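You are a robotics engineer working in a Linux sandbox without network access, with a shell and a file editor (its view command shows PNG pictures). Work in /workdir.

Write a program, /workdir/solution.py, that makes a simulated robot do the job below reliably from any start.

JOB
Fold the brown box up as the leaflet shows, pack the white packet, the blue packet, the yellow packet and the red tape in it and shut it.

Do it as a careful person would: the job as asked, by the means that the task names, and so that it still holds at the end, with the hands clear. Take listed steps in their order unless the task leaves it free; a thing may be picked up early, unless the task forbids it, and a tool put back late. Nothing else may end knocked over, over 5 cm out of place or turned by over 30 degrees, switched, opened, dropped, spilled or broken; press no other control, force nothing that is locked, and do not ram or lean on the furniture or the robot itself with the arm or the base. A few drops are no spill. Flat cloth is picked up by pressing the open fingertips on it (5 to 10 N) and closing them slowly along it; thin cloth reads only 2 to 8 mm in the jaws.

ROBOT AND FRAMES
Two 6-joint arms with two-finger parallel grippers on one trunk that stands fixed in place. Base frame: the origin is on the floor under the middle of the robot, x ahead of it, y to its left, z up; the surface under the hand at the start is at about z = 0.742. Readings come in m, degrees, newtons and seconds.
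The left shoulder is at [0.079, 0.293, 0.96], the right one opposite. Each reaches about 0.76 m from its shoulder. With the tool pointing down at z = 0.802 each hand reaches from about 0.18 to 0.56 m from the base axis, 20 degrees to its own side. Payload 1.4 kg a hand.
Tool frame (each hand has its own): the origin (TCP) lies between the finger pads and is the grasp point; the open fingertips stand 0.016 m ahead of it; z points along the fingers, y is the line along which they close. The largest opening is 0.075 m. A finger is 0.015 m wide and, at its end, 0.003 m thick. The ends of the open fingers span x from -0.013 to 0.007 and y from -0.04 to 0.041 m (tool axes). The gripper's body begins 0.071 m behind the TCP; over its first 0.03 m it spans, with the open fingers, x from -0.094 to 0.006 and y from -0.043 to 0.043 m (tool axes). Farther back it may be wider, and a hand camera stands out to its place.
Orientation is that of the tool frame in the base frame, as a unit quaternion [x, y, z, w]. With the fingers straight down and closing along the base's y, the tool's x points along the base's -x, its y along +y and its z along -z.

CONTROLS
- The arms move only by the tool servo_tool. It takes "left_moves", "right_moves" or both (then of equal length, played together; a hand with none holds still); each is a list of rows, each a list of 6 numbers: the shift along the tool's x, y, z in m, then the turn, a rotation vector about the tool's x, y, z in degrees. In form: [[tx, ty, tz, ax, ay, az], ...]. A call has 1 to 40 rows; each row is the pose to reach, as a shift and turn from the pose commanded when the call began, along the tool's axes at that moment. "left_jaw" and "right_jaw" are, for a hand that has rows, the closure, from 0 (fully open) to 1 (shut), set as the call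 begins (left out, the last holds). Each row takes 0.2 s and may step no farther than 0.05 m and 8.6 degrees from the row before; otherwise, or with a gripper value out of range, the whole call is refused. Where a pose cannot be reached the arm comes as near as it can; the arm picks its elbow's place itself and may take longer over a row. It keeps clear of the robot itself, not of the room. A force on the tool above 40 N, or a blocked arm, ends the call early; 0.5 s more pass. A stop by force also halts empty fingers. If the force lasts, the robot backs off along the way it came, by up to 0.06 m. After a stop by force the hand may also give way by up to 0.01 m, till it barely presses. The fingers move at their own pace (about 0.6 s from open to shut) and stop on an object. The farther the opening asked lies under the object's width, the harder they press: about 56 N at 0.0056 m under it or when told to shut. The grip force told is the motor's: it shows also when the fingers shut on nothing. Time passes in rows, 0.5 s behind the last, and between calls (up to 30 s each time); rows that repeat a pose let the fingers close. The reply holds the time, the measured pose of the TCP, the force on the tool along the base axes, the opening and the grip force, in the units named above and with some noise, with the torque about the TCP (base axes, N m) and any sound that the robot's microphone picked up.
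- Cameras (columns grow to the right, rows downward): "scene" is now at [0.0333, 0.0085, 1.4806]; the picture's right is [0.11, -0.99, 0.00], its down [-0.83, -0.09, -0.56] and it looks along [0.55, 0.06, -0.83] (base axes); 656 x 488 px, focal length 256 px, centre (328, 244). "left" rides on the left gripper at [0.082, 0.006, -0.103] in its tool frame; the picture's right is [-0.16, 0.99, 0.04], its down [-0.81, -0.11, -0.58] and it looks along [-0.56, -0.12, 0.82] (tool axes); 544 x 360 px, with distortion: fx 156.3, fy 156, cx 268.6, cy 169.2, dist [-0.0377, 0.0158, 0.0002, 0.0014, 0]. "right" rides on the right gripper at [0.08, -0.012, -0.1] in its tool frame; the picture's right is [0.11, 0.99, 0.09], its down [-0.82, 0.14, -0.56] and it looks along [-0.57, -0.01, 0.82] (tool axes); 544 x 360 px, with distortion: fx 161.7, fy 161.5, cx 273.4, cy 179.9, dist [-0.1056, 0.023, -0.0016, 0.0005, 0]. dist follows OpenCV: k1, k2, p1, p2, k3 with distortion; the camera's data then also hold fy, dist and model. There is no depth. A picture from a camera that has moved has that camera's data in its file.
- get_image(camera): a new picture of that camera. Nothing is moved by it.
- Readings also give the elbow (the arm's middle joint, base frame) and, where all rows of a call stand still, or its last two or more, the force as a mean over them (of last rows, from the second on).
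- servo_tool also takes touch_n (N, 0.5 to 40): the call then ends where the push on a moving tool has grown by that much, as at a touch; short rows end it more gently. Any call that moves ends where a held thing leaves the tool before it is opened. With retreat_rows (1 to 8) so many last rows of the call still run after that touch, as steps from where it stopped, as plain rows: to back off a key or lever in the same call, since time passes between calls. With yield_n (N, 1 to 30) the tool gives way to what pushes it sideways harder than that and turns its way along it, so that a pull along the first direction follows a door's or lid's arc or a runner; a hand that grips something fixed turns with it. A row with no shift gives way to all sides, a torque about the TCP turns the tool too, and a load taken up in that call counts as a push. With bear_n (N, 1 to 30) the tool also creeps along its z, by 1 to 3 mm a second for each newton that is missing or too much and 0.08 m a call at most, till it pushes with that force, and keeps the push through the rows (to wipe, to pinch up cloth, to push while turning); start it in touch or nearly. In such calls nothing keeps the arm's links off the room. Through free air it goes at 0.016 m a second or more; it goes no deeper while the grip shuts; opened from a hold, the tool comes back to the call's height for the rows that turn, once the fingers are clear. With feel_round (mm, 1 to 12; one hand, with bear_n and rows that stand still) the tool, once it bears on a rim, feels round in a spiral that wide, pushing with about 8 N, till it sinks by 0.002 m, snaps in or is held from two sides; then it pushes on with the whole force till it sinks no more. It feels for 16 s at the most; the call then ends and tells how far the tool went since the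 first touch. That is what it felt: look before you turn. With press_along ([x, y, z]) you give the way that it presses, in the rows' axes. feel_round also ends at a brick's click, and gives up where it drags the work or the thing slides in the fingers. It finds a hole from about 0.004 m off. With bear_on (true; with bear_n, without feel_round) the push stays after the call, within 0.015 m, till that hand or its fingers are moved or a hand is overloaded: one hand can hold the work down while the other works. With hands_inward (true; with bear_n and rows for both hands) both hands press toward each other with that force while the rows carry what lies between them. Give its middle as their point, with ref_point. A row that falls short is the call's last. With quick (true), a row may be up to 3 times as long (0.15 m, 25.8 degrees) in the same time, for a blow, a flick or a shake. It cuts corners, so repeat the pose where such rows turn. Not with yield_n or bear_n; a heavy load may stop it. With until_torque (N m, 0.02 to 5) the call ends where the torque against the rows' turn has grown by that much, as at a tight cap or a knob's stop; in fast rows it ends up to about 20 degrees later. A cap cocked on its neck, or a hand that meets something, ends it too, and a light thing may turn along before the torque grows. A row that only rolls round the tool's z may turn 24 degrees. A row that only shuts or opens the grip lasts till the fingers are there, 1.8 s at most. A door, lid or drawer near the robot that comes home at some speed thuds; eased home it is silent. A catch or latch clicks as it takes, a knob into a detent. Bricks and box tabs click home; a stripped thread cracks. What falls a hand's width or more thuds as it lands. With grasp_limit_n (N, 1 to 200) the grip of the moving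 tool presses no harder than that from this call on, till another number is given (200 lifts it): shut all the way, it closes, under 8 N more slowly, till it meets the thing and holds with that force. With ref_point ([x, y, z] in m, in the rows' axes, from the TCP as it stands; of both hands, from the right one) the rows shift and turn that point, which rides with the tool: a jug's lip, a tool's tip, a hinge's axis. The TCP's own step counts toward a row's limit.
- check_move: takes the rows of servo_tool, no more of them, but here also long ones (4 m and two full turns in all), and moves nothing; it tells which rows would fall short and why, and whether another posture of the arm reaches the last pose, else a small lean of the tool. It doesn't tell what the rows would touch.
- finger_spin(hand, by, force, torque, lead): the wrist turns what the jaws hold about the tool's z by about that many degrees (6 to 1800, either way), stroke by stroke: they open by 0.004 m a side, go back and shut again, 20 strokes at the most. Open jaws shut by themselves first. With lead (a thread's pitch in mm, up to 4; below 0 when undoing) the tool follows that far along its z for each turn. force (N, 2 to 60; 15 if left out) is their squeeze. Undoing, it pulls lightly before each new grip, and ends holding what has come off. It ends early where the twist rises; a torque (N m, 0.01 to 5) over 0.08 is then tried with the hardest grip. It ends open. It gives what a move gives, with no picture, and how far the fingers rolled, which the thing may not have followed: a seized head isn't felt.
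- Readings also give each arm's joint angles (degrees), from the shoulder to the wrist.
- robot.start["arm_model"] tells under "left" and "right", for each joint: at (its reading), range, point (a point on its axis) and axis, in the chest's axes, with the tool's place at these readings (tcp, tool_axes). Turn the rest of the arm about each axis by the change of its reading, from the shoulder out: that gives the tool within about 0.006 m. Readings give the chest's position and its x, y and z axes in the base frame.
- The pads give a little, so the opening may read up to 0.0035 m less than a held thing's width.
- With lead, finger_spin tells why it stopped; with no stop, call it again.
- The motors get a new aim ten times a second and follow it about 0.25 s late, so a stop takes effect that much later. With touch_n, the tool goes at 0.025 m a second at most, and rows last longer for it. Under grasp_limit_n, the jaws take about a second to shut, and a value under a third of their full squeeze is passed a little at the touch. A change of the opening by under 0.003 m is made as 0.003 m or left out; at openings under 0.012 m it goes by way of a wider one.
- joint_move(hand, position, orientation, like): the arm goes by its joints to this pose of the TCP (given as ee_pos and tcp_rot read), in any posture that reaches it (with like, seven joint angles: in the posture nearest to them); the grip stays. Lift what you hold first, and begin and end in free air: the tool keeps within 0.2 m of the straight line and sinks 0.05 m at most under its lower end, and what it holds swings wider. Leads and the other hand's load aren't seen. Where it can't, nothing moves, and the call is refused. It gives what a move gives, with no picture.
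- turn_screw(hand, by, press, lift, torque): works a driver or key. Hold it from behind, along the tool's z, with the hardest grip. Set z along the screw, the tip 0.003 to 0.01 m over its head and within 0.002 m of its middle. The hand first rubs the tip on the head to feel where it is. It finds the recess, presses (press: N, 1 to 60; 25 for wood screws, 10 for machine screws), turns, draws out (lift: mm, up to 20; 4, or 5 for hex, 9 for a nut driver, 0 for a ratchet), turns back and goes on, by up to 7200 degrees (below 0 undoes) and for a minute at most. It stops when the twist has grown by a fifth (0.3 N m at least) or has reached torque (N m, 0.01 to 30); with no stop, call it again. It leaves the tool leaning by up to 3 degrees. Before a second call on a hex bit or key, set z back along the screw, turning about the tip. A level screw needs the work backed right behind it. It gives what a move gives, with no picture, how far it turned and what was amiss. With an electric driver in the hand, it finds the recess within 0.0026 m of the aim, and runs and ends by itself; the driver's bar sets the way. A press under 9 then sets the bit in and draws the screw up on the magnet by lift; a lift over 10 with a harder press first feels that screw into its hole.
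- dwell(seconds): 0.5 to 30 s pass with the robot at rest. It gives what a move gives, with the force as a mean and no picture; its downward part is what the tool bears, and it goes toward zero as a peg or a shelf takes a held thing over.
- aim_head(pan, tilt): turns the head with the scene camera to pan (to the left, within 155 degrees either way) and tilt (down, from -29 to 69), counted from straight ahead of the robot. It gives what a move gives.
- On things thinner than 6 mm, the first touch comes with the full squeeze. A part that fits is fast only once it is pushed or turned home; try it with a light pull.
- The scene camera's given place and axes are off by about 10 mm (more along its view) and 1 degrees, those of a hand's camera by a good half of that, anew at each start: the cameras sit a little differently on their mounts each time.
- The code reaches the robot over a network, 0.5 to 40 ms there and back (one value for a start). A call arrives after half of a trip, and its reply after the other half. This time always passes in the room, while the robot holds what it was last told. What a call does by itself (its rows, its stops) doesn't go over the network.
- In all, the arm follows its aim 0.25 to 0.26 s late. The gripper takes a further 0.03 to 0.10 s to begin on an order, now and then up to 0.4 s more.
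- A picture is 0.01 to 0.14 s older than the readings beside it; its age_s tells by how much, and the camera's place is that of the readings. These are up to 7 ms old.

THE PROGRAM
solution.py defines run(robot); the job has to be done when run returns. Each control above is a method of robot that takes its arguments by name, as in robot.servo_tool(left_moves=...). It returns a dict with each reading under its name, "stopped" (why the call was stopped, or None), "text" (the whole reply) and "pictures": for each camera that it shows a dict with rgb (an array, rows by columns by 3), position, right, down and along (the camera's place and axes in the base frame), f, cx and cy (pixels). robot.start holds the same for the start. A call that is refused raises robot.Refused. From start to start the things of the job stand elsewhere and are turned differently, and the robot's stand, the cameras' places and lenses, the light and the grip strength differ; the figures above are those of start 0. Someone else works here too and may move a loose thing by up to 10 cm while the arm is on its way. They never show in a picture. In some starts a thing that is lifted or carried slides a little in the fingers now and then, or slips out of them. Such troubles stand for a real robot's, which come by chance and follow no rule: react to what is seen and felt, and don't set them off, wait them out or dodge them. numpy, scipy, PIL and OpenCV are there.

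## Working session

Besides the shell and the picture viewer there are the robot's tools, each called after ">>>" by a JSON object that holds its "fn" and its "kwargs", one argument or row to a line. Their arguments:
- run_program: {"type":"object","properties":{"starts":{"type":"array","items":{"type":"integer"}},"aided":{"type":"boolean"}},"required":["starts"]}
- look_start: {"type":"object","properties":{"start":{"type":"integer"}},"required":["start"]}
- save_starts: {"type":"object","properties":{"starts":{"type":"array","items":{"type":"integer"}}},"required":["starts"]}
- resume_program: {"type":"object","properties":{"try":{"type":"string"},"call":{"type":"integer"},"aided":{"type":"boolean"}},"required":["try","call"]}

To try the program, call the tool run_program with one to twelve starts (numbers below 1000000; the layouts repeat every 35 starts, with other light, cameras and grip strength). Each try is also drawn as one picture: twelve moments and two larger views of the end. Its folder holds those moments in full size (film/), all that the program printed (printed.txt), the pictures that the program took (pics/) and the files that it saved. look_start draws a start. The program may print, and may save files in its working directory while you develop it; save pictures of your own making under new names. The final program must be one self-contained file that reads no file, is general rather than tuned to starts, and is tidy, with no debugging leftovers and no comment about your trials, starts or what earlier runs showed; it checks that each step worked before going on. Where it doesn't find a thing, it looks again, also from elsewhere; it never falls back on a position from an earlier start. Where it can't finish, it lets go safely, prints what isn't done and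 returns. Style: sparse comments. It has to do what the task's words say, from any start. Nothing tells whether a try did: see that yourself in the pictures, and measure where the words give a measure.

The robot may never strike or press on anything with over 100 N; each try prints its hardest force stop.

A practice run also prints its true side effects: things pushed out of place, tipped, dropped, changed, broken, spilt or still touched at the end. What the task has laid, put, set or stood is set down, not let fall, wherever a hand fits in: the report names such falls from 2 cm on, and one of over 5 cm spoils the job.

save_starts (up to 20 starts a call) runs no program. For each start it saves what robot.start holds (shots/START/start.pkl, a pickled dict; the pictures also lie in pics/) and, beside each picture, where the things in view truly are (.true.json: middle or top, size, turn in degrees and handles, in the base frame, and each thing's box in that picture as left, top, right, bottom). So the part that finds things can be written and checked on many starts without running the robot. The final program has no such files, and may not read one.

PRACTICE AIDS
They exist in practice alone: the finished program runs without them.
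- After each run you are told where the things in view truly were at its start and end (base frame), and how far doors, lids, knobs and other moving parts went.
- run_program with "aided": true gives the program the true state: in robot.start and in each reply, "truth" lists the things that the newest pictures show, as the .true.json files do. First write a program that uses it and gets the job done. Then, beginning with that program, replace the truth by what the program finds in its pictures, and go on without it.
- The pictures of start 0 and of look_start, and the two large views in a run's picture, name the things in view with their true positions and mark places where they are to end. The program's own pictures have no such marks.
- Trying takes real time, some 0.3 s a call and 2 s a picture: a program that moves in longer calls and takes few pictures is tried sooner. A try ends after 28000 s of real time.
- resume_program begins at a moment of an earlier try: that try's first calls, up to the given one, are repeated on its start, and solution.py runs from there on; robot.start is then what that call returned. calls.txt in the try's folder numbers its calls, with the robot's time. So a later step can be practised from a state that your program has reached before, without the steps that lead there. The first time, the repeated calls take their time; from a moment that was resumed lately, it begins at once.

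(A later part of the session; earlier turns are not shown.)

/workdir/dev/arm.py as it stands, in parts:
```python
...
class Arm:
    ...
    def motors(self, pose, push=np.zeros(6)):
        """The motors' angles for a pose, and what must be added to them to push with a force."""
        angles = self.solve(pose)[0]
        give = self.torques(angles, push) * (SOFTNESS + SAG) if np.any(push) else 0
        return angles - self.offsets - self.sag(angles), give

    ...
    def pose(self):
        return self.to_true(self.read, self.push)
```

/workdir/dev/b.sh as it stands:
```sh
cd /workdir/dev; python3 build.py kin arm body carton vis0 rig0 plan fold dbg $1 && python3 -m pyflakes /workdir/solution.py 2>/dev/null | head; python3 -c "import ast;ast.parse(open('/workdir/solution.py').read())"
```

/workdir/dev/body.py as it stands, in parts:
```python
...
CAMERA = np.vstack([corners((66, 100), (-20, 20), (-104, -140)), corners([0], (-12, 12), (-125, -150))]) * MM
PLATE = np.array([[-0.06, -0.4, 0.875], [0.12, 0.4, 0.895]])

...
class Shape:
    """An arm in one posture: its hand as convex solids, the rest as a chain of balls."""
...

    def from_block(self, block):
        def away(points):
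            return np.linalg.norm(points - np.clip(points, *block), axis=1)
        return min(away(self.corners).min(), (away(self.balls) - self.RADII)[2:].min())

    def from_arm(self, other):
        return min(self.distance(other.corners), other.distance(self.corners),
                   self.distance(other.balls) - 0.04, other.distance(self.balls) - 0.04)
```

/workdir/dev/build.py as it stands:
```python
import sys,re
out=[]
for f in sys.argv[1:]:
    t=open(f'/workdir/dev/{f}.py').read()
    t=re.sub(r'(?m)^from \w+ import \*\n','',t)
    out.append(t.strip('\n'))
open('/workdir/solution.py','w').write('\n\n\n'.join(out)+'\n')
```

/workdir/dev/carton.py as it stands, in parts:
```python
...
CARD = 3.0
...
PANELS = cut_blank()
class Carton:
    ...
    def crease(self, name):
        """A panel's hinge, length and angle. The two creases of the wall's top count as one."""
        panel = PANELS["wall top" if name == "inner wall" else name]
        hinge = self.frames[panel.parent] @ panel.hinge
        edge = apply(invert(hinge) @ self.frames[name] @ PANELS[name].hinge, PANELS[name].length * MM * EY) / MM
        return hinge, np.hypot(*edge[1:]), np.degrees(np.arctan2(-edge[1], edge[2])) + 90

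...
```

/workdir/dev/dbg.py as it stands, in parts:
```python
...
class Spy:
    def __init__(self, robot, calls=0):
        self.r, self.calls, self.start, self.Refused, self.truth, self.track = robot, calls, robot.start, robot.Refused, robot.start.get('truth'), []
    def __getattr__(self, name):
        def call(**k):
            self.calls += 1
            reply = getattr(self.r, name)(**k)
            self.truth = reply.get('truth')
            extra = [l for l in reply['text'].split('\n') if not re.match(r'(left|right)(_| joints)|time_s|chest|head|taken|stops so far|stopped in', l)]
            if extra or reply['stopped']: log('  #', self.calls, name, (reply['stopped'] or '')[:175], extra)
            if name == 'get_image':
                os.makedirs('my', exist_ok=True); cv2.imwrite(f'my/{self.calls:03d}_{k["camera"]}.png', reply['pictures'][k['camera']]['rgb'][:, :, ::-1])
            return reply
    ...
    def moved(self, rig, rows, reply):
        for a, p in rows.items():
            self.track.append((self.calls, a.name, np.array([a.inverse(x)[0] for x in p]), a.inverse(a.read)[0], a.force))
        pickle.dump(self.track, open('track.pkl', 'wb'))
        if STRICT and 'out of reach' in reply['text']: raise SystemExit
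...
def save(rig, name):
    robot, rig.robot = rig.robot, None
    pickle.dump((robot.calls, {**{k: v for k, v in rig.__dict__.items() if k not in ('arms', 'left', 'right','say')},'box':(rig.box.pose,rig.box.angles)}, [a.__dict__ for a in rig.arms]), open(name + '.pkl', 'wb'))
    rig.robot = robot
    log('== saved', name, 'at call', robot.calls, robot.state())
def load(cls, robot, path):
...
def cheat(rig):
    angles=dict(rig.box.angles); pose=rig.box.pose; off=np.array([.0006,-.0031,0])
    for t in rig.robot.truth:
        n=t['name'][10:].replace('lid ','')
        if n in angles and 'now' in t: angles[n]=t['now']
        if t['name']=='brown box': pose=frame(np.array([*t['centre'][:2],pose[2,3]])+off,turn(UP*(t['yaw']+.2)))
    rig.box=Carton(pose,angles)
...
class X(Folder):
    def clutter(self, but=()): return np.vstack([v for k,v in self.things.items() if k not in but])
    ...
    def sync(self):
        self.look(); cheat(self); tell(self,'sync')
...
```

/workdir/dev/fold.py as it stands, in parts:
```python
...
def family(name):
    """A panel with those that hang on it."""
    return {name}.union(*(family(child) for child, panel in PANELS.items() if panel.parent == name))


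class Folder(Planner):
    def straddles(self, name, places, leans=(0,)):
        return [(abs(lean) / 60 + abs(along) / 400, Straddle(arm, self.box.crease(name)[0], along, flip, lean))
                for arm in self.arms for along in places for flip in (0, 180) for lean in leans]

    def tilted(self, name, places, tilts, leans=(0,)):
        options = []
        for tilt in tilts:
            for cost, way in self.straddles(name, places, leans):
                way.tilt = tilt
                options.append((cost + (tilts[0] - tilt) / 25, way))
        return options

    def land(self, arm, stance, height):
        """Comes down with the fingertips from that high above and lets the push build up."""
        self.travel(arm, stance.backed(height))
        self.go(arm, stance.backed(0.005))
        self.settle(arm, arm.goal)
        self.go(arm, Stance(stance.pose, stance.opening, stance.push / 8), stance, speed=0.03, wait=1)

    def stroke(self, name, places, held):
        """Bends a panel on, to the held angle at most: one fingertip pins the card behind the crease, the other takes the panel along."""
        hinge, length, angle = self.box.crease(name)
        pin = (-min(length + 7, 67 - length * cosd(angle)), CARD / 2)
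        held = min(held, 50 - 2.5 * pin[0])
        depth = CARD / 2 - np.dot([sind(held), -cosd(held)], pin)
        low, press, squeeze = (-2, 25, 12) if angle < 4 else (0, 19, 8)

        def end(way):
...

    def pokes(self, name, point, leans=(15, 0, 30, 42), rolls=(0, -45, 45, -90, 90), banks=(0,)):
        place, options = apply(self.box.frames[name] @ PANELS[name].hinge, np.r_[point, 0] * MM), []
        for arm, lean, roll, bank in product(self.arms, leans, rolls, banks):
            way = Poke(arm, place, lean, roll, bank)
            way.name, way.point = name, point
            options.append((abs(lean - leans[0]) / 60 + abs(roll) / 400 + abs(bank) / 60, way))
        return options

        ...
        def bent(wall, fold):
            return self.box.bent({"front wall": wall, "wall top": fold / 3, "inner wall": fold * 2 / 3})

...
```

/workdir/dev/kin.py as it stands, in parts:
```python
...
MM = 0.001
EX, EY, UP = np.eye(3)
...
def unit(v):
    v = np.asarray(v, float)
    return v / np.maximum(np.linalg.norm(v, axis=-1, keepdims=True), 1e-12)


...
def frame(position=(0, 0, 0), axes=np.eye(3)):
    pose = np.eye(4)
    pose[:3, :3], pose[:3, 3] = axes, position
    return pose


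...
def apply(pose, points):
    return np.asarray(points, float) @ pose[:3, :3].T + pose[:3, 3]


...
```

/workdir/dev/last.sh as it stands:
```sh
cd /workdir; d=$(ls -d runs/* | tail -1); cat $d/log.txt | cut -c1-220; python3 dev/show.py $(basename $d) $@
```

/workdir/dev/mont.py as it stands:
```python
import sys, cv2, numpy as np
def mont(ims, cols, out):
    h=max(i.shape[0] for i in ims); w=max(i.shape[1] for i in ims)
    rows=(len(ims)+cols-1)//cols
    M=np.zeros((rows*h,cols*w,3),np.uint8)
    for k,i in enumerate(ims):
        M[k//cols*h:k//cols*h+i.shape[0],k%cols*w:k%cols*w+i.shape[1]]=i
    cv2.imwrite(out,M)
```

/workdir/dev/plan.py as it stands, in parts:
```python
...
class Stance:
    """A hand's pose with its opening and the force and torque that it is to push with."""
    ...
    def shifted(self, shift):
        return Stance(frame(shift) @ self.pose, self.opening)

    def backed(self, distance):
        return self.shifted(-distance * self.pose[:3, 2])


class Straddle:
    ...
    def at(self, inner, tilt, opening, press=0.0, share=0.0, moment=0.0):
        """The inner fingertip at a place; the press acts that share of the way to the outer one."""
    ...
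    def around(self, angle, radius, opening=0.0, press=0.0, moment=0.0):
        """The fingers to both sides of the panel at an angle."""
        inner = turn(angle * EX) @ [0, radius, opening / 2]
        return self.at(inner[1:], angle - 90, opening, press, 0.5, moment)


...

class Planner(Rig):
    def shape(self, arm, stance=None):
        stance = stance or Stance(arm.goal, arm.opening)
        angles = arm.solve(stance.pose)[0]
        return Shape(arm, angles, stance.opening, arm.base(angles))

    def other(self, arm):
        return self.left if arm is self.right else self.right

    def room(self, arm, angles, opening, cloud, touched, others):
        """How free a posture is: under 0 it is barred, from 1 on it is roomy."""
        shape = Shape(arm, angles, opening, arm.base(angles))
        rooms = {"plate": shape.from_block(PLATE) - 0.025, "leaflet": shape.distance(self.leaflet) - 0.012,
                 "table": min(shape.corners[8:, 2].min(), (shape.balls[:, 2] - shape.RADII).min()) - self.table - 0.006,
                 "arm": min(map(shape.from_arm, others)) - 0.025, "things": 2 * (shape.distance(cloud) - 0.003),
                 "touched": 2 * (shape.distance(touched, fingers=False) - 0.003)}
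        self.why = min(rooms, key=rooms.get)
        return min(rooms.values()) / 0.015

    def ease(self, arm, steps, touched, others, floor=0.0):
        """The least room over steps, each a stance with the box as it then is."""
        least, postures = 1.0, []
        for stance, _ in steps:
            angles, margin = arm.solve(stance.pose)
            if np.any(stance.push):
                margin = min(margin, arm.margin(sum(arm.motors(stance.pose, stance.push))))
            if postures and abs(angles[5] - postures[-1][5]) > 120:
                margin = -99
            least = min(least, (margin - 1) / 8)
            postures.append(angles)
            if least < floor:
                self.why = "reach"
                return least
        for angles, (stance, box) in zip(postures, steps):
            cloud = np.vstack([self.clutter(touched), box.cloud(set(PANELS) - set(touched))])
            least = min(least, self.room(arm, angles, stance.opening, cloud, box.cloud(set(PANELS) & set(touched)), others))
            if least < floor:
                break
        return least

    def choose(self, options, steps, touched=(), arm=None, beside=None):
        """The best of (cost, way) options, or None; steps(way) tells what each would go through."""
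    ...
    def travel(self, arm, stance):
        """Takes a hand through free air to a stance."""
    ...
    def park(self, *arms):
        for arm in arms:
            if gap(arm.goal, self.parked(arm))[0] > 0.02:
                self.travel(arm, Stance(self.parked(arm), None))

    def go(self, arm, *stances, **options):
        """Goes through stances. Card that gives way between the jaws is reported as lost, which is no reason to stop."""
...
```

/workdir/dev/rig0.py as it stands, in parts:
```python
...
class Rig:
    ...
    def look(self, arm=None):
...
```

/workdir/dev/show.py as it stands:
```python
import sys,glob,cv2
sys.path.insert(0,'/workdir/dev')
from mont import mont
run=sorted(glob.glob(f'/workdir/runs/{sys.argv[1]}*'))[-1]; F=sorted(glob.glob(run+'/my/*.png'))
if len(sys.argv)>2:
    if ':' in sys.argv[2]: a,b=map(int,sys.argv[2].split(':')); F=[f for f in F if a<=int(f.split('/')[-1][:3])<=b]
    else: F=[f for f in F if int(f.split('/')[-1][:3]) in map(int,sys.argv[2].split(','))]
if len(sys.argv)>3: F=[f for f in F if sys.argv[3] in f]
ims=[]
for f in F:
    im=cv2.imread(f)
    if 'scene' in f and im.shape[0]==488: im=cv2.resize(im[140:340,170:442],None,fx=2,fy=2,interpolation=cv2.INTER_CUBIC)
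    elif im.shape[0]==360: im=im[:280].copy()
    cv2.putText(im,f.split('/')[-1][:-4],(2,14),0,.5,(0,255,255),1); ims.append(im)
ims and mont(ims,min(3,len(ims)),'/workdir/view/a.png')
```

```bash
cd /workdir
python3 - <<'E'
t=open('dev/body.py').read()
t=t.replace("PLATE = np.array([[-0.06, -0.4, 0.875], [0.12, 0.4, 0.895]])","""TRUNK = np.array([[[-0.1, -0.43, 0.79], [0.152, 0.43, 0.862]]] +
                 [[[-0.02, y - 0.06, 0.86], [0.125, y + 0.06, 0.99]] for y in (-0.293, 0.293)])""")
a=t.index("    def from_block"); b=t.index("    def from_arm")
t=t[:a]+"""    def from_trunk(self):
        points = np.vstack([self.corners, self.balls[10:]])[:, None]
        away = np.linalg.norm(points - np.clip(points, TRUNK[:, 0], TRUNK[:, 1]), axis=2).min(1)
        return np.min(away - np.r_[np.zeros(len(self.corners)), self.RADII[10:]])

"""+t[b:]
open('dev/body.py','w').write(t)
t=open('dev/plan.py').read()
t=t.replace('"plate": shape.from_block(PLATE) - 0.025','"plate": shape.from_trunk() - 0.02')
t=t.replace("""            cloud = np.vstack([self.clutter(touched), box.cloud(set(PANELS) - set(touched))])
""","""            if np.any(stance.push):
                self.why = 'virtual'
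                least = min(least, Shape(arm, sum(arm.motors(stance.pose, stance.push)), stance.opening).from_trunk() / 0.015 - 1)
                if least < floor:
                    break
            cloud = np.vstack([self.clutter(touched), box.cloud(set(PANELS) - set(touched))])
""")
open('dev/plan.py','w').write(t)
E
cat > dev/t10.py <<'E'
import pickle,numpy as np,sys,re
sys.path.insert(0,'/workdir/dev')
from dbg import *
class R: start={}; Refused=None
rig=load(X,R,'056_start21/e'); a=rig.right; print(a.points[0]*1000)
D=[]
for qs,text in pickle.load(open('/workdir/runs/058_start21/checks.pkl','rb')):
    m=re.search(r'short: rows? (\d+)',text)
    k=int(m[1])-1 if m else 40
    if k>=5 and m and 'body' in text: D.append(Shape(a,qs[k],.075).from_trunk()*1000)
print(np.percentile(D,[0,10,25,50,75,90]),np.sort(D)[-10:])
E
python3 dev/t10.py
cat > dev/x3.py <<'E'
from dbg import *
def shift(self, motion):
    def steps(way):
        s=way.around(90,20,40); g=way.around(90,20,0); e=Stance(motion@g.pose,0); b=self.box.moved(motion)
        return [(s.backed(.06),self.box),(s,self.box),(g,self.box),(e,b),(Stance(e.pose,.04),b),(Stance(e.pose,.04).backed(.06),b)]
    way=self.choose(self.straddles('front wall',(0,),(0,-15,15,-30,30)),steps,family('front wall')|{'left front ear','right front ear'})
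    self.park(self.other(way.arm)); S=[s for s,_ in steps(way)]; self.travel(way.arm,S[0])
    for s in S[1:]: self.go(way.arm,s,wait=3,speed=.04)
    self.sync()
def run(robot):
    rig = self = load(X, robot, '056_start21/e'); rig.quiet=('tilt','press','pinch','back')
    for name in ('left wing','right wing','flap'):
        if name=='right wing': shift(self,frame([.06,0.03,0]))
        for k in range(6):
            if self.box.angles[name]>92: break
            self.stroke(name,(0,-15,15,-30,30),168); self.sync()
        save(rig,name[0])
E
bash dev/b.sh x3
```

```text
[  60.1 -300.   919.2]
[-5.2  0.   0.   4.1  7.   9.4] [10.2 10.3 10.8 10.8 11.  11.2 11.6 11.7 12.2 15.1]
```

>>> {"fn": "resume_program", "kwargs": {
  "try": "056_start21",
  "call": 499,
  "aided": true
}}

```text
start 21: the program crashed; ended at 1187 s after 125 calls; force stops 0; side effects: none; picture: runs/059_start21/film.png
truly, at the start (base frame, m): brown box middle [0.386, -0.063, 0.75], turned 173.0 degrees; white packet middle [0.472, 0.172, 0.759], turned 78.0 degrees; brown box inside top [0.386, -0.065, 0.751], turned 173.0 degrees; blue packet middle [0.594, 0.135, 0.759], turned 65.0 degrees; yellow packet middle [0.4, 0.222, 0.758], turned -19.0 degrees; red tape middle [0.324, 0.18, 0.758], turned 21.0 degrees; brown box right side middle [0.27, -0.05, 0.75], turned to 0.0 degrees (shut 90.0, open 0.0); brown box right back ear middle [0.256, -0.171, 0.75], turned to 0.0 degrees (shut 90.0, open 0.0); brown box inner wall middle [0.407, 0.115, 0.75], turned to 0.0 degrees (shut 90.0, open 0.0); brown box wall top middle [0.404, 0.087, 0.75], turned to -0.0 degrees (shut 90.0, open 0.0); brown box right front ear middle [0.284, 0.072, 0.75], turned to -0.0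 degrees (shut 90.0, open 0.0); brown box back wall middle [0.373, -0.185, 0.75], turned to -0.0 degrees (shut 90.0, open 0.0); brown box front wall middle [0.4, 0.058, 0.75], turned to -0.0 degrees (shut 90.0, open 0.0); small buffing wheel middle [0.301, 0.381, 0.755], turned -74.0 degrees; knurled nut middle [0.372, 0.382, 0.756], turned 108.0 degrees; large buffing wheel middle [0.226, 0.389, 0.755], turned -97.0 degrees
truly, at the end (base frame, m): brown box middle [0.405, -0.034, 0.75], turned 165.0 degrees; white packet middle [0.472, 0.172, 0.759], turned 78.0 degrees; brown box inside top [0.405, -0.036, 0.751], turned 165.0 degrees; blue packet middle [0.594, 0.135, 0.759], turned 65.0 degrees; yellow packet middle [0.374, 0.273, 0.758], turned -19.0 degrees; red tape middle [0.324, 0.18, 0.758], turned 21.0 degrees; brown box wall top middle [0.429, 0.056, 0.801], turned to 86.7 degrees (shut 90.0, open 0.0); brown box inner wall middle [0.428, 0.053, 0.776], turned to 92.5 degrees (shut 90.0, open 0.0); brown box front wall middle [0.43, 0.059, 0.776], turned to 89.4 degrees (shut 90.0, open 0.0); brown box left side middle [0.494, -0.058, 0.776], turned to 89.2 degrees (shut 90.0, open 0.0); brown box right side middle [0.317, -0.011, 0.776], turned to 89.2 degrees (shut 90.0, open 0.0); brown box right back ear middle [0.319, -0.11, 0.776], turned to 84.8 degrees (shut 90.0, open 0.0); brown box left back ear middle [0.442, -0.144, 0.776], turned to 83.0 degrees (shut 90.0, open 0.0); brown box back wall middle [0.374, -0.152, 0.75], turned to -0.0 degrees (shut 90.0, open 0.0); box leaflet middle [0.665, -0.13, 0.881], turned -91.0 degrees; brown box lid flap middle [0.315, -0.374, 0.75], turned to 0.2 degrees (shut 90.0, open 0.0)
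truly, parts that move: brown box right side turns from 90 (shut) to 0 (open) degrees: 0 at the start, 0 to 89.3 on the way, 89.2 at the end; brown box right back ear turns from 90 (shut) to 0 (open) degrees: 0 at the start, 0 to 85.1 on the way, 84.8 at the end; brown box inner wall turns from 90 (shut) to 0 (open) degrees: 0 at the start, 0 to 92.5 on the way, 92.5 at the end; brown box wall top turns from 90 (shut) to 0 (open) degrees: -0 at the start, -0 to 88.6 on the way, 86.7 at the end; brown box right front ear turns from 90 (shut) to 0 (open) degrees: -0 at the start, -0 to -0 on the way, -0 at the end; brown box back wall turns from 90 (shut) to 0 (open) degrees: -0 at the start, -0.2 to 0.2 on the way, -0 at the end; brown box front wall turns from 90 (shut) to 0 (open) degrees: -0 at the start, -0 to 89.8 on the way, 89.4 at the end; brown box left side turns from 90 (shut) to 0 (open) degrees: 89.3 at the start, 89.2 to 89.3 on the way, 89.2 at the end
Traceback (most recent call last):
  File "solution.py", line 1114, in run
    self.stroke(name,(0,-15,15,-30,30),168); self.sync()
    ~~~~~~~~~~~^^^^^^^^^^^^^^^^^^^^^^^^^^^^
  File "solution.py", line 894, in stroke
    arm, (last, narrowest) = way.arm, end(way)
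                             ^^^^^^^
AttributeError: 'NoneType' object has no attribute 'arm'
```

```bash
cd /workdir; bash dev/last.sh
```

```text
  choose {'table': 1, 'reach': 2} -1.00 ('right', [('along', 0), ('flip', 0), ('lean', 0), ('tilt', 22)])
512 held [-21.2   2.6  -0.3  11.2] r0.5: r -76.7,258.3,6.9 e-2,5,1 F-2,-2,22 o22.6 | box369,-80,750/176/0 Ls=89 Lw=5 RBe=85 Rs=89
516 off [-24.   76.5  50.9  76.3] r-0.2: r -101.0,252.9,76.4 e1,-0,-0 F0,0,-1 o74.9 |
517 sync: | LBe=83
  choose {'table': 1, 'reach': 2} -1.00 ('right', [('along', 0), ('flip', 0), ('lean', 0), ('tilt', 45)])
532 held [-22.3   3.2   2.7  28.6] r0.5: r -77.7,259.2,15.9 e-1,6,2 F3,1,23 o35.6 | Lw=11
536 off [-23.7  77.2  50.9  76.6] r-0.4: r -101.1,252.0,76.9 e0,-1,0 F0,0,-0 o74.6 |
537 sync: |
  choose {'table': 1, 'reach': 2} -1.00 ('right', [('along', 0), ('flip', 0), ('lean', 0), ('tilt', 45)])
551 held [-15.7   4.3   9.6  30.5] r1.1: r -84.4,261.3,17.3 e-8,8,3 F-4,1,12 o36.4 | box364,-78,750/174/0 Lw=20
555 off [-24.5  77.1  50.1  76.7] r-0.3: r -100.3,252.7,76.9 e0,-0,0 F1,1,-0 o74.6 | box363,-78,750/173/0
556 sync: |
  choose {'table': 1, 'reach': 2} -1.00 ('right', [('along', 0), ('flip', 0), ('lean', 0), ('tilt', 45)])
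569 held [-16.2   6.8   9.1  33.6] r1.8: r -84.0,261.9,20.2 e-9,9,6 F-5,1,13 o36.9 | box358,-76,750/171/0 Lw=54
573 off [-26.5  77.5  48.4  77.2] r-0.2: r -98.4,252.6,77.3 e0,-0,1 F-0,-1,-2 o74.9 | box358,-76,750/170/0 Lw=29
574 sync: |
  choose {'table': 9, 'virtual': 7, 'reach': 54} -0.68 ('right', [('along', -15), ('flip', 180), ('lean', 0), ('tilt', 38)])
589 held [-19.7   5.4   8.4  28.4] r1.3: r -81.8,234.9,16.9 e-9,-3,4 F-4,-0,13 o36.4 | box349,-69,750/168/0 Lw=64
593 off [-28.4  76.8  46.2  76.8] r-0.0: r -96.4,238.3,76.8 e-0,0,0 F-1,-1,-0 o74.6 | box348,-68,750/168/0 Lw=34
594 sync: |
  choose {'table': 3, 'virtual': 3, 'reach': 74} -0.62 ('right', [('along', -15), ('flip', 180), ('lean', -12), ('tilt', 45)])
  # 606 servo_tool stopped in row 3 (right hand): the held thing left the tool; the commanded pose is now the measured one []
610 held [-22.5   3.4  -3.8  23.3] r2.0: r -74.4,227.9,13.3 e-9,-10,1 F-4,3,20 o27.3 | box347,-64,750/165/0 Lw=101
614 off [-37.8  64.9  36.7  60.6] r-3.3: r -87.0,220.0,62.7 e7,-2,-14 F-0,-1,-0 o74.6 | box346,-63,750/165/0 Lw=57
615 sync: |
== saved l at call 615 box346,-63,750/165/0 LBe=83 Ls=89 Lw=57 RBe=85 Rw=0 bw=-0 flap=0 lid=0
  choose {'table': 1} -1.00 ('left', [('along', 0), ('flip', 0), ('lean', 0)])
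  resync [ 2.2  4.  -2.   0.7  2.   0.7]
624 sync: | box405,-34,750/165/0 fw=89 in=92 top=87
  choose {'plate': 8, 'virtual': 10, 'reach': 22} inf None
```

```bash
cd /workdir; cat > dev/x4.py <<'E'
from dbg import *
def run(robot):
    rig = self = load(X, robot, '056_start21/e'); rig.quiet=()
    say=rig.say
    def say2(w,way):
        if w in('press','tilt'): rig.look(way.arm)
        say(w,way)
    rig.say=say2
    self.stroke('left wing',(0,-15,15,-30,30),168); self.sync()
E
bash dev/b.sh x4
```

```text
(no output)
```

>>> {"fn": "resume_program", "kwargs": {
  "try": "056_start21",
  "call": 499,
  "aided": true
}}

```text
start 21: the program ran to its end; ended at 1022 s after 28 calls; force stops 0; side effects: none; picture: runs/060_start21/film.png
truly, at the start (base frame, m): brown box middle [0.386, -0.063, 0.75], turned 173.0 degrees; white packet middle [0.472, 0.172, 0.759], turned 78.0 degrees; brown box inside top [0.386, -0.065, 0.751], turned 173.0 degrees; blue packet middle [0.594, 0.135, 0.759], turned 65.0 degrees; yellow packet middle [0.4, 0.222, 0.758], turned -19.0 degrees; red tape middle [0.324, 0.18, 0.758], turned 21.0 degrees; brown box right side middle [0.27, -0.05, 0.75], turned to 0.0 degrees (shut 90.0, open 0.0); brown box right back ear middle [0.256, -0.171, 0.75], turned to 0.0 degrees (shut 90.0, open 0.0); brown box inner wall middle [0.407, 0.115, 0.75], turned to 0.0 degrees (shut 90.0, open 0.0); brown box wall top middle [0.404, 0.087, 0.75], turned to -0.0 degrees (shut 90.0, open 0.0); brown box right front ear middle [0.284, 0.072, 0.75], turned to -0.0 degrees (shut 90.0, open 0.0); brown box back wall middle [0.373, -0.185, 0.75], turned to -0.0 degrees (shut 90.0, open 0.0); brown box front wall middle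 [0.4, 0.058, 0.75], turned to -0.0 degrees (shut 90.0, open 0.0); small buffing wheel middle [0.301, 0.381, 0.755], turned -74.0 degrees; knurled nut middle [0.372, 0.382, 0.756], turned 108.0 degrees; large buffing wheel middle [0.226, 0.389, 0.755], turned -97.0 degrees
truly, at the end (base frame, m): brown box middle [0.369, -0.08, 0.75], turned 176.0 degrees; white packet middle [0.472, 0.172, 0.759], turned 78.0 degrees; brown box inside top [0.369, -0.082, 0.751], turned 176.0 degrees; blue packet middle [0.594, 0.135, 0.759], turned 65.0 degrees; yellow packet middle [0.374, 0.273, 0.758], turned -19.0 degrees; red tape middle [0.324, 0.18, 0.758], turned 21.0 degrees; brown box left lid wing middle [0.461, -0.329, 0.752], turned to 7.2 degrees (shut 90.0, open 0.0); brown box lid middle [0.354, -0.319, 0.75], turned to 0.0 degrees (shut 90.0, open 0.0); brown box lid flap middle [0.347, -0.431, 0.75], turned to 0.1 degrees (shut 90.0, open 0.0); brown box left back ear middle [0.427, -0.18, 0.776], turned to 83.2 degrees (shut 90.0, open 0.0); brown box back wall middle [0.362, -0.202, 0.75], turned to -0.0 degrees (shut 90.0, open 0.0); brown box right lid wing middle [0.247, -0.315, 0.75], turned to 0.0 degrees (shut 90.0, open 0.0); brown box right back ear middle [0.3, -0.171, 0.776], turned to 85.1 degrees (shut 90.0, open 0.0); brown box left side middle [0.461, -0.086, 0.776], turned to 89.3 degrees (shut 90.0, open 0.0); polishing case middle [0.211, 0.621, 0.785], turned -91.0 degrees; box leaflet middle [0.665, -0.13, 0.881], turned -91.0 degrees
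truly, parts that move: brown box right side turns from 90 (shut) to 0 (open) degrees: 0 at the start, 0 to 89.3 on the way, 89.3 at the end; brown box right back ear turns from 90 (shut) to 0 (open) degrees: 0 at the start, 0 to 85.1 on the way, 85.1 at the end; brown box inner wall turns from 90 (shut) to 0 (open) degrees: 0 at the start, 0 to 90.6 on the way, 90.6 at the end; brown box wall top turns from 90 (shut) to 0 (open) degrees: -0 at the start, -0 to 88.6 on the way, 88.6 at the end; brown box right front ear turns from 90 (shut) to 0 (open) degrees: -0 at the start, -0 to -0 on the way, -0 at the end; brown box back wall turns from 90 (shut) to 0 (open) degrees: -0 at the start, -0.1 to -0 on the way, -0 at the end; brown box front wall turns from 90 (shut) to 0 (open) degrees: -0 at the start, -0 to 89.4 on the way, 89.4 at the end; brown box left side turns from 90 (shut) to 0 (open) degrees: 89.3 at the start, 89.3 to 89.3 on the way, 89.3 at the end
```

```bash
cd /workdir; bash dev/last.sh 0:999 right
```

```text
  choose {'reach': 2, 'table': 1} -1.00 ('right', [('along', 0), ('flip', 0), ('lean', 0), ('tilt', 22)])
505 press [-21.3   1.6  53.5  -0.4] r0.4: r -103.6,253.8,0.6 e-2,1,0 F-0,-0,25 o74.9 | box368,-80,750/176/0 Ls=89 RBe=85
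507 tilt [-20.5   2.   45.8   0.5] r0.7: r -100.2,253.4,1.3 e-2,0,1 F1,-1,24 o66.3 | box369,-80,750/176/0
509 tilt [-20.    2.4  45.   10.8] r1.4: r -100.0,256.0,6.6 e-6,3,2 F-2,0,23 o65.5 | Lw=13
511 tilt [-21.9   2.   40.5  18.3] r0.6: r -96.8,256.7,10.2 e-4,4,1 F-1,-1,23 o64.5 | Lw=25
513 tilt [-22.8   2.1  28.3  22.7] r-0.1: r -90.3,257.0,12.4 e1,4,-0 F0,-0,24 o55.1 | Lw=7
515 tilt [-22.1   2.1  18.7  18.4] r-0.2: r -85.8,257.4,10.2 e1,4,-0 F1,0,23 o43.9 | Rs=89
517 tilt [-21.4   2.6   8.7  14.7] r-0.2: r -81.1,257.7,8.7 e0,5,0 F-1,-1,21 o32.5 |
519 tilt [-21.2   2.2   2.   11.6] r0.1: r -77.9,258.4,6.9 e-2,5,0 F-1,0,23 o25.0 | box370,-80,750/176/0
522 held [-21.3   2.4   1.9  11.8] r0.3: r -77.8,258.4,7.1 e-2,5,1 F-0,0,24 o25.0 |
526 off [-23.2  76.9  51.4  76.9] r-0.0: r -101.6,251.8,76.9 e-0,-1,0 F-1,0,-1 o74.6 | box369,-80,750/176/0
527 sync: | LBe=83
```

View /workdir/view/a.png

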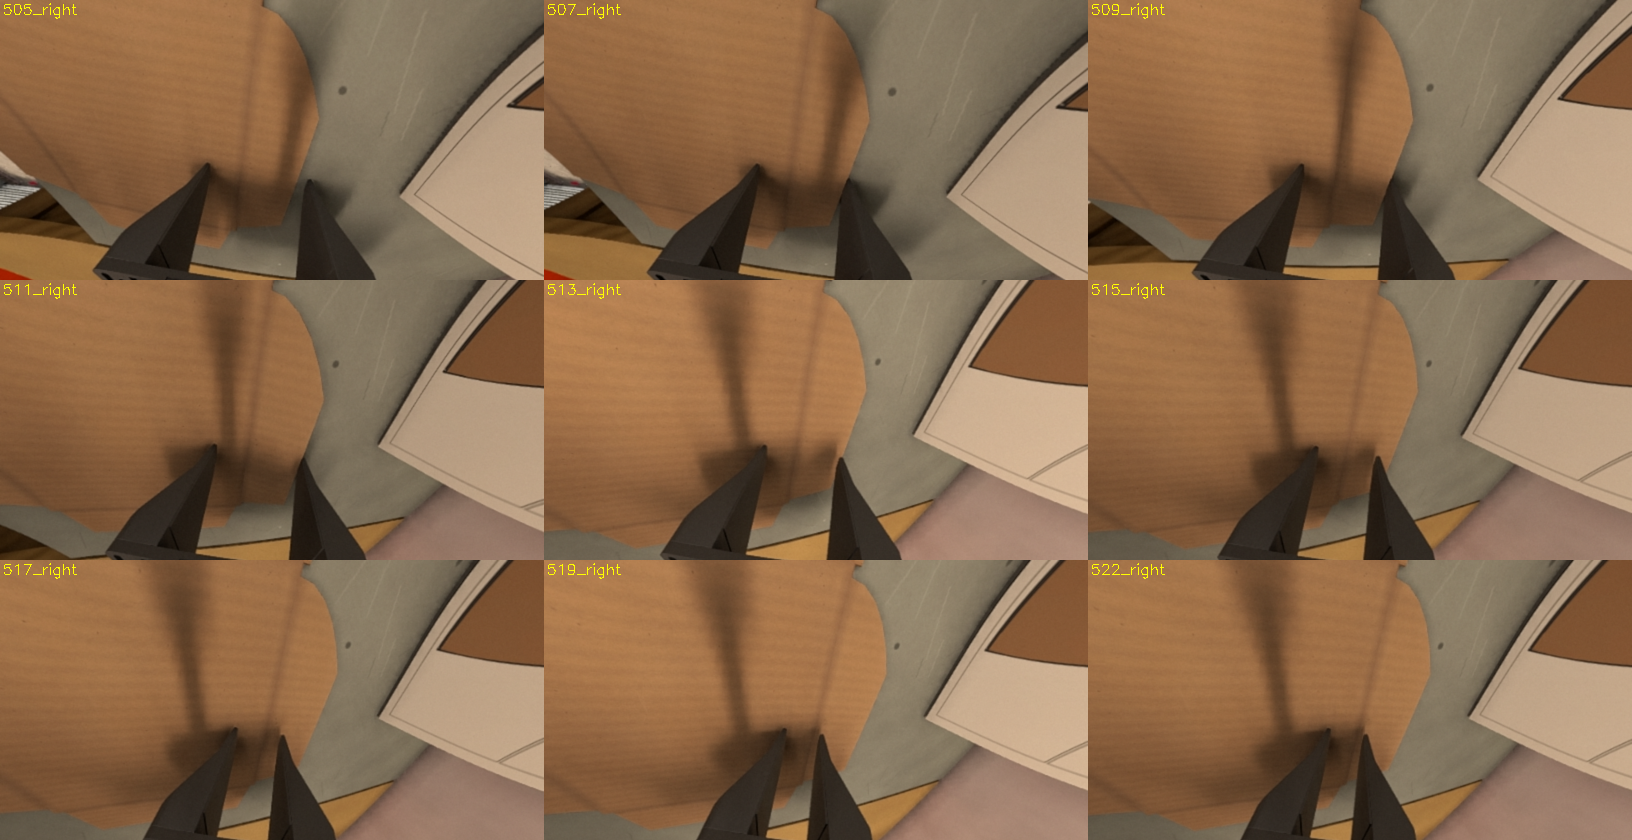

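```bash
cd /workdir; python3 - <<'E'
t=open('dev/plan.py').read()
a=t.index("class Planner")
t=t[:a].rstrip('\n')+'''

    def behind(self, box, name, along, overlap, force=0.0):
        """At a panel's outer face, reaching that many mm past its free edge, or as far as the table allows."""
        face = box.frames[name] @ PANELS[name].hinge
        ends = self.EDGES.reshape(4, -1, 3)[:, [0, -1]] @ self.axes.T @ face[:3, :3]
        tip, root = ends[np.argmax(ends[:, 0] @ np.cross(self.axes[:, 2] @ face[:3, :3], EX))]
        flank = unit((root - tip) * [0, 1, 1])
        if flank[2] < 0:
            tip, flank = ends[np.argmax(ends[:, 0, 2]), 0], EY
        edge = np.array([along, PANELS[name].length, -CARD / 2]) * MM - tip
        height, rise = apply(face, edge)[2] - box.pose[2, 3] - 0.002 - 0.0075 * abs(self.axes[2, 0]), face[2, :3] @ flank
        place = apply(face, edge - flank * min(overlap * MM, height / max(rise, 0.01)))
        return Stance(frame(place, self.axes), 0, np.r_[force * face[:3, 2], 0, 0, 0])


'''+t[a:]
open('dev/plan.py','w').write(t)
t=open('dev/fold.py').read()
a=t.index("    def stroke("); b=t.index("    def pokes(")
t=t[:a]+'''    def lift(self, name, places):
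        """Starts a flat panel's crease: one fingertip pins the card behind it, the other takes the free edge up."""
        length = PANELS[name].length
        pin = (length - 67, CARD / 2)

        def steps(way):
            return [(way.at(pin, -2.5, 75).backed(0.06), self.box), (way.at(pin, -2.5, 75, 26, 0.15), self.box),
                    (way.at(pin, way.tilt, 62, 24), self.box.bent({name: 1.4 * way.tilt}))]

        way = self.choose(self.tilted(name, places, (30, 26, 22)), steps, {name, PANELS[name].parent})
        arm = way.arm
        self.park(self.other(arm))
        self.land(arm, steps(way)[1][0], 0.03); self.say('press', way)
        self.go(arm, way.at(pin, -2.5, 67, 26, 0.15), jaws={arm: 0.058}, grasp_limit_n=15, wait=3); self.say('squeeze', way)
        self.go(arm, *[way.at(pin, tilt, 67 - tilt / 6, 24, -0.02, 0.003 * tilt) for tilt in np.linspace(0, way.tilt, 6)[1:]],
                jaws=None); self.say('tilt', way)
        self.robot.dwell(seconds=3); self.say('held', way)
        for share, force in ((0.6, 14), (0.35, 7), (0.1, 2)):
            self.go(arm, way.at(pin, way.tilt * share, 75, force), grasp_limit_n=200)
        self.go(arm, way.at(pin, 0, 75).backed(0.06)); self.say('off', way)

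    def push_round(self, name, places, held, spots, force=0.0):
        """Pushes a panel that has been started round its crease."""
        angle = self.box.angles[name]

        def step(way, bend, force=0.0):
            box = self.box.bent({name: bend})
            return way.behind(box, name, way.point[0], 14, force), box

        def steps(way):
            start = step(way, max(angle - 10, 12))[0].shifted(0.012 * self.box.crease(name)[0][:3, 1])
            return [(start.shifted(0.05 * UP), self.box), (start, self.box)] + [step(way, bend, 3) for bend in np.linspace(angle, held, 5)]

        options = [option for along in places for option in self.pokes(name, (along, PANELS[name].length), (0, 15, 30, 42))]
        way = self.choose(options, steps, family(name), self.right)
        arm = way.arm
        self.park(arm)
        above = self.pin(self.other(arm), spots, [stance for stance, _ in steps(way)], 18)
        self.travel(arm, steps(way)[0][0])
        self.go(arm, steps(way)[1][0]); self.say('start', arm)
        bends = np.linspace(angle - 5, held, 25)
        for part in np.array_split(bends, 5):
            self.go(arm, *[step(way, bend, min(3.3, (bend - angle + 5) / 4))[0] for bend in part]); self.say('round %.0f' % part[-1], arm)
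        self.go(arm, step(way, held, 3.3 + force)[0])
        self.robot.dwell(seconds=7); self.look(arm); self.say('held', arm)
        back = [step(way, bend)[0] for bend in np.linspace(held, 0.45 * held, 10)[1:]]
        self.go(arm, *back, back[-1].shifted(0.045 * UP)); self.say('off', arm)
        self.go(self.other(arm), above)
        self.park(self.other(arm))

'''+t[b:]
open('dev/fold.py','w').write(t)
t=open('dev/x3.py').read()
a=t.index("def run(")
t=t[:a]+'''def run(robot):
    rig = self = load(X, robot, '056_start21/e'); rig.quiet=()
    shift(self,frame([.01,0.085,0]))
    for name in ('left wing','right wing','flap'):
        if name=='right wing': shift(self,frame([.04,-0.005,0]))
        for k in range(2):
            if self.box.angles[name]>15: break
            self.lift(name,(0,-15,15,-30,30)); self.sync()
        self.push_round(name,{'left wing':(-35,),'right wing':(35,),'flap':(0,)}[name],168,[('back wall',(0,30)),('lid',(0,15))],2); self.sync()
        save(rig,name[0])
'''
open('dev/x3.py','w').write(t)
t=open('dev/dbg.py').read()
t=t.replace("""            self.truth = reply.get('truth')
""","""            self.truth = reply.get('truth')
            self.known.update({t['name']:t for t in self.truth or []})
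""").replace("robot.start.get('truth'), []","robot.start.get('truth'), []\n        self.known={}").replace("    for t in rig.robot.truth:\n        n=","    for t in rig.robot.known.values():\n        n=")
open('dev/dbg.py','w').write(t)
E
bash dev/b.sh x3
```

```text
(no output)
```

>>> {"fn": "resume_program", "kwargs": {
  "try": "056_start21",
  "call": 499,
  "aided": true
}}

```text
start 21: the program crashed; ended at 1155 s after 76 calls; force stops 0; side effects: none; picture: runs/061_start21/film.png
truly, at the start (base frame, m): brown box middle [0.386, -0.063, 0.75], turned 173.0 degrees; white packet middle [0.472, 0.172, 0.759], turned 78.0 degrees; brown box inside top [0.386, -0.065, 0.751], turned 173.0 degrees; blue packet middle [0.594, 0.135, 0.759], turned 65.0 degrees; yellow packet middle [0.4, 0.222, 0.758], turned -19.0 degrees; red tape middle [0.324, 0.18, 0.758], turned 21.0 degrees; brown box right side middle [0.27, -0.05, 0.75], turned to 0.0 degrees (shut 90.0, open 0.0); brown box right back ear middle [0.256, -0.171, 0.75], turned to 0.0 degrees (shut 90.0, open 0.0); brown box inner wall middle [0.407, 0.115, 0.75], turned to 0.0 degrees (shut 90.0, open 0.0); brown box wall top middle [0.404, 0.087, 0.75], turned to -0.0 degrees (shut 90.0, open 0.0); brown box right front ear middle [0.284, 0.072, 0.75], turned to -0.0 degrees (shut 90.0, open 0.0); brown box back wall middle [0.373, -0.185, 0.75], turned to -0.0 degrees (shut 90.0, open 0.0); brown box front wall middle [0.4, 0.058, 0.75], turned to -0.0 degrees (shut 90.0, open 0.0); small buffing wheel middle [0.301, 0.381, 0.755], turned -74.0 degrees; knurled nut middle [0.372, 0.382, 0.756], turned 108.0 degrees; large buffing wheel middle [0.226, 0.389, 0.755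], turned -97.0 degrees
truly, at the end (base frame, m): brown box middle [0.409, 0.009, 0.75], turned 175.0 degrees; white packet middle [0.472, 0.172, 0.759], turned 78.0 degrees; brown box inside top [0.409, 0.007, 0.751], turned 175.0 degrees; blue packet middle [0.594, 0.135, 0.759], turned 65.0 degrees; yellow packet middle [0.374, 0.273, 0.758], turned -19.0 degrees; red tape middle [0.324, 0.18, 0.758], turned 21.0 degrees; polishing case middle [0.211, 0.621, 0.785], turned -91.0 degrees; large buffing wheel middle [0.226, 0.389, 0.755], turned -97.0 degrees; small buffing wheel middle [0.301, 0.381, 0.755], turned -74.0 degrees; oil bottle middle [0.413, 0.492, 0.786], turned -107.0 degrees; brown polish bar middle [0.396, 0.544, 0.76], turned -87.0 degrees; white polish bar middle [0.39, 0.594, 0.76], turned -89.0 degrees; knurled nut middle [0.372, 0.382, 0.756], turned 108.0 degrees; green polish bar middle [0.392, 0.671, 0.76], turned -104.0 degrees; brown box lid flap middle [0.378, -0.341, 0.75], turned to 0.1 degrees (shut 90.0, open 0.0); brown box right lid wing middle [0.282, -0.223, 0.756], turned to 16.7 degrees (shut 90.0, open 0.0)
truly, parts that move: brown box right side turns from 90 (shut) to 0 (open) degrees: 0 at the start, 0 to 89.3 on the way, 89.2 at the end; brown box right back ear turns from 90 (shut) to 0 (open) degrees: 0 at the start, 0 to 85.1 on the way, 85 at the end; brown box inner wall turns from 90 (shut) to 0 (open) degrees: 0 at the start, 0 to 94.1 on the way, 94.1 at the end; brown box wall top turns from 90 (shut) to 0 (open) degrees: -0 at the start, -0 to 88.6 on the way, 85.1 at the end; brown box right front ear turns from 90 (shut) to 0 (open) degrees: -0 at the start, -0 to -0 on the way, -0 at the end; brown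 box back wall turns from 90 (shut) to 0 (open) degrees: -0 at the start, -0.1 to 0.1 on the way, -0.1 at the end; brown box front wall turns from 90 (shut) to 0 (open) degrees: -0 at the start, -0 to 89.7 on the way, 89.5 at the end; brown box left side turns from 90 (shut) to 0 (open) degrees: 89.3 at the start, 89.3 to 89.3 on the way, 89.3 at the end
Traceback (most recent call last):
  File "solution.py", line 1141, in run
    self.push_round(name,{'left wing':(-35,),'right wing':(35,),'flap':(0,)}[name],168,[('back wall',(0,30)),('lid',(0,15))],2); self.sync()
    ~~~~~~~~~~~~~~~^^^^^^^^^^^^^^^^^^^^^^^^^^^^^^^^^^^^^^^^^^^^^^^^^^^^^^^^^^^^^^^^^^^^^^^^^^^^^^^^^^^^^^^^^^^^^^^^^^^^^^^^^^^^
  File "solution.py", line 922, in push_round
    above = self.pin(self.other(arm), spots, [stance for stance, _ in steps(way)], 18)
  File "solution.py", line 951, in pin
    (above, _), (stance, _) = steps(way)
                              ~~~~~^^^^^
  File "solution.py", line 946, in steps
    stance = way.against(self.box, way.name, way.point, 1, force)
             ^^^^^^^^^^^
AttributeError: 'NoneType' object has no attribute 'against'
```

```bash
cd /workdir; bash dev/last.sh 0:999
```

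```text
  choose {'things': 1} -1.00 ('left', [('along', 0), ('flip', 0), ('lean', 0)])
507 sync: | box378,3,750/176/0 LBe=83 Ls=89 RBe=85 Rs=89 fw=89 in=92 top=87
  choose {'reach': 2, 'table': 1} -1.00 ('right', [('along', 0), ('flip', 0), ('lean', 0), ('tilt', 30)])
512 press [-22.1   1.4  52.3  -1. ] r0.6: r -102.6,252.1,0.2 e-1,-1,0 F6,1,27 o74.4 |
513 squeeze [-19.5   1.7  47.8  -0.1] r0.9: r -101.6,252.2,0.8 e-4,-1,1 F-1,-0,24 o67.3 | box379,3,750/177/0
514 tilt [-22.    3.5  28.2  32.9] r0.3: r -90.6,253.3,18.2 e0,0,1 F-1,-0,21 o58.2 | Lw=6
515 held [-22.    3.5  28.2  32.9] r0.3: r -90.6,253.3,18.2 e0,0,1 F-1,-0,21 o58.2 |
519 off [-24.5  62.1  50.4  61.9] r-0.1: r -100.4,252.6,62.0 e1,-0,1 F0,-0,-2 o74.9 |
520 sync: |
  choose {'reach': 2, 'table': 1} -1.00 ('right', [('along', 0), ('flip', 0), ('lean', 0), ('tilt', 30)])
525 press [-21.6   1.1  53.   -1.1] r0.9: r -103.2,254.5,0.0 e-2,1,0 F1,-0,26 o74.6 |
526 squeeze [-19.7   1.6  44.5  -0.5] r0.7: r -99.9,254.1,0.5 e-2,1,1 F1,-0,24 o64.2 | box380,3,750/177/0
527 tilt [-22.4   3.1  27.6  31.6] r-0.4: r -90.1,254.4,17.3 e1,1,0 F-2,-1,22 o57.5 | Lw=54
528 held [-22.4   3.1  27.6  31.6] r-0.4: r -90.1,254.4,17.3 e1,1,0 F-2,-1,22 o57.5 |
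532 off [-24.3  61.   50.6  60.9] r-0.0: r -100.7,253.1,60.9 e1,0,-1 F0,-0,-0 o74.9 | Lw=27
533 sync: |
  choose {'things': 8, 'leaflet': 5} -0.39 ('right', [('lean', 0), ('roll', -90), ('bank', 0)])
  choose {'table': 1, 'things': 28, 'plate': 24, 'reach': 73, 'arm': 74} 0.41 ('left', [('lean', 30), ('roll', -45), ('bank', 20)])
539 start: r -147.4,222.4,2.2 e1,-2,0 F-2,0,-0 |
540 round 46: r -124.2,223.2,18.2 e3,-1,1 F-6,-1,-3 | Lw=42
541 round 77: r -112.7,222.8,27.7 e-6,-2,-1 F-2,0,-1 | Lw=62
542 round 107: r -98.1,222.4,33.1 e-13,-2,4 F-7,0,1 | Lw=83
543 round 138: r -92.5,222.5,31.8 e-21,-2,11 F-4,1,5 | Lw=91
544 round 168: r -93.5,222.3,18.4 e-30,-2,11 F-2,1,6 | Lw=94
547 held: r -86.4,223.0,11.1 e-23,-2,3 F-1,1,6 | Lw=106
548 off: r -107.9,224.7,74.6 e-0,0,1 F1,-1,-1 | Lw=62
551 sync: | box369,15,750/175/0
== saved l at call 551 box369,15,750/175/0 LBe=83 Ls=89 Lw=62 RBe=85 Rw=0 bw=-0 flap=0 lid=0
  choose {'things': 1} -1.00 ('left', [('along', 0), ('flip', 0), ('lean', 0)])
  resync [-0.1 -0.3 -0.9 -0.1  0.1 -0.1]
560 sync: | box410,9,750/175/0 fw=90 in=94 top=85
  choose {'virtual': 27, 'reach': 30, 'table': 3} -0.47 ('right', [('along', 30), ('flip', 0), ('lean', 0), ('tilt', 30)])
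565 press [-23.    1.4  51.8  -1.9] r-0.0: r 101.9,222.4,-0.2 e0,-1,-0 F4,-1,26 o74.9 |
566 squeeze [-23.6   1.9  42.2  -1. ] r-0.0: r 96.8,222.3,0.4 e-1,-1,0 F0,1,26 o65.8 | box409,9,750/175/0
567 tilt [-22.    3.3  27.1  31.6] r0.0: r 90.1,224.1,17.4 e-1,1,0 F2,2,24 o56.7 | Rw=17
568 held [-22.    3.3  27.1  31.6] r0.0: r 90.1,224.1,17.4 e-1,1,0 F2,2,24 o56.7 |
572 off [-23.4  62.4  51.5  62.2] r-0.1: r 101.6,223.7,62.3 e0,1,1 F-1,0,-2 o74.9 |
573 sync: |
  choose {'reach': 2, 'things': 1, 'plate': 8} -0.50 ('right', [('lean', 0), ('roll', 45), ('bank', 0)])
  resync [ 0.1  0.9 -0.1  0.2  0.2 -0.2]
  choose {'reach': 81, 'arm': 106, 'things': 13} inf None
```

```bash
cd /workdir; python3 - <<'E'
import pickle,numpy as np,sys
np.set_printoptions(precision=1,suppress=True,linewidth=200)
for c,n,q,r,f in pickle.load(open('runs/059_start21/track.pkl','rb')):
    if 558<=c<=569: print(c,n,r,q[-1]-r,f)
E
python3 dev/show.py 059 530:612 right
```

```text
558 right [-14.9  33.4 111.9  29.7  88.4  83.5] [-0.1  0.4  0.  -0.  -0.   0.1] [-1.  -0.2  1. ]
559 right [-15.   33.6 111.2  30.2  88.4  83.5] [-0.1  0.3 -0.1 -0.  -0.   0. ] [-0.3  0.  -0.6]
560 right [-15.   34.6 111.6  28.7  88.8  83.4] [ 0.1  4.2  2.5 -5.4  4.2  0.2] [ 0.5 -0.5 20.8]
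561 right [-15.   33.5 113.3  27.5  88.9  83.4] [-0.1  4.   1.8 -4.3  4.2  0. ] [-0.2 -0.1 18.9]
562 right [-15.6  26.4 124.9  13.8  88.2  82.7] [-0.3  3.9  2.5  0.5  3.9 -1. ] [ 0.7  0.7 15.6]
563 right [-16.6  20.7 136.4  -1.4  87.   82.1] [-0.3  3.9  2.6  6.   3.8 -1.8] [ 1.1  0.7 16.7]
564 right [-17.9  17.8 147.1 -17.5  85.7  81.4] [-0.2  3.4  2.9 10.5  3.5 -2.3] [ 5.  -1.3 10.7]
565 right [-19.3  18.3 156.3 -35.9  83.8  81. ] [-0.3  4.3  3.5 13.9  3.4 -2.9] [ 4.8 -0.3 13.4]
566 right [-21.   24.8 163.7 -58.3  81.3  80.5] [-0.1  4.5  3.3 16.5  3.3 -2.4] [ 2.5 -0.5 17.4]
567 right [-20.8  24.3 163.6 -57.6  81.4  80.7] [-0.   3.8  2.7 17.1  3.4 -2.5] [ 4.7 -1.2 13. ]
```

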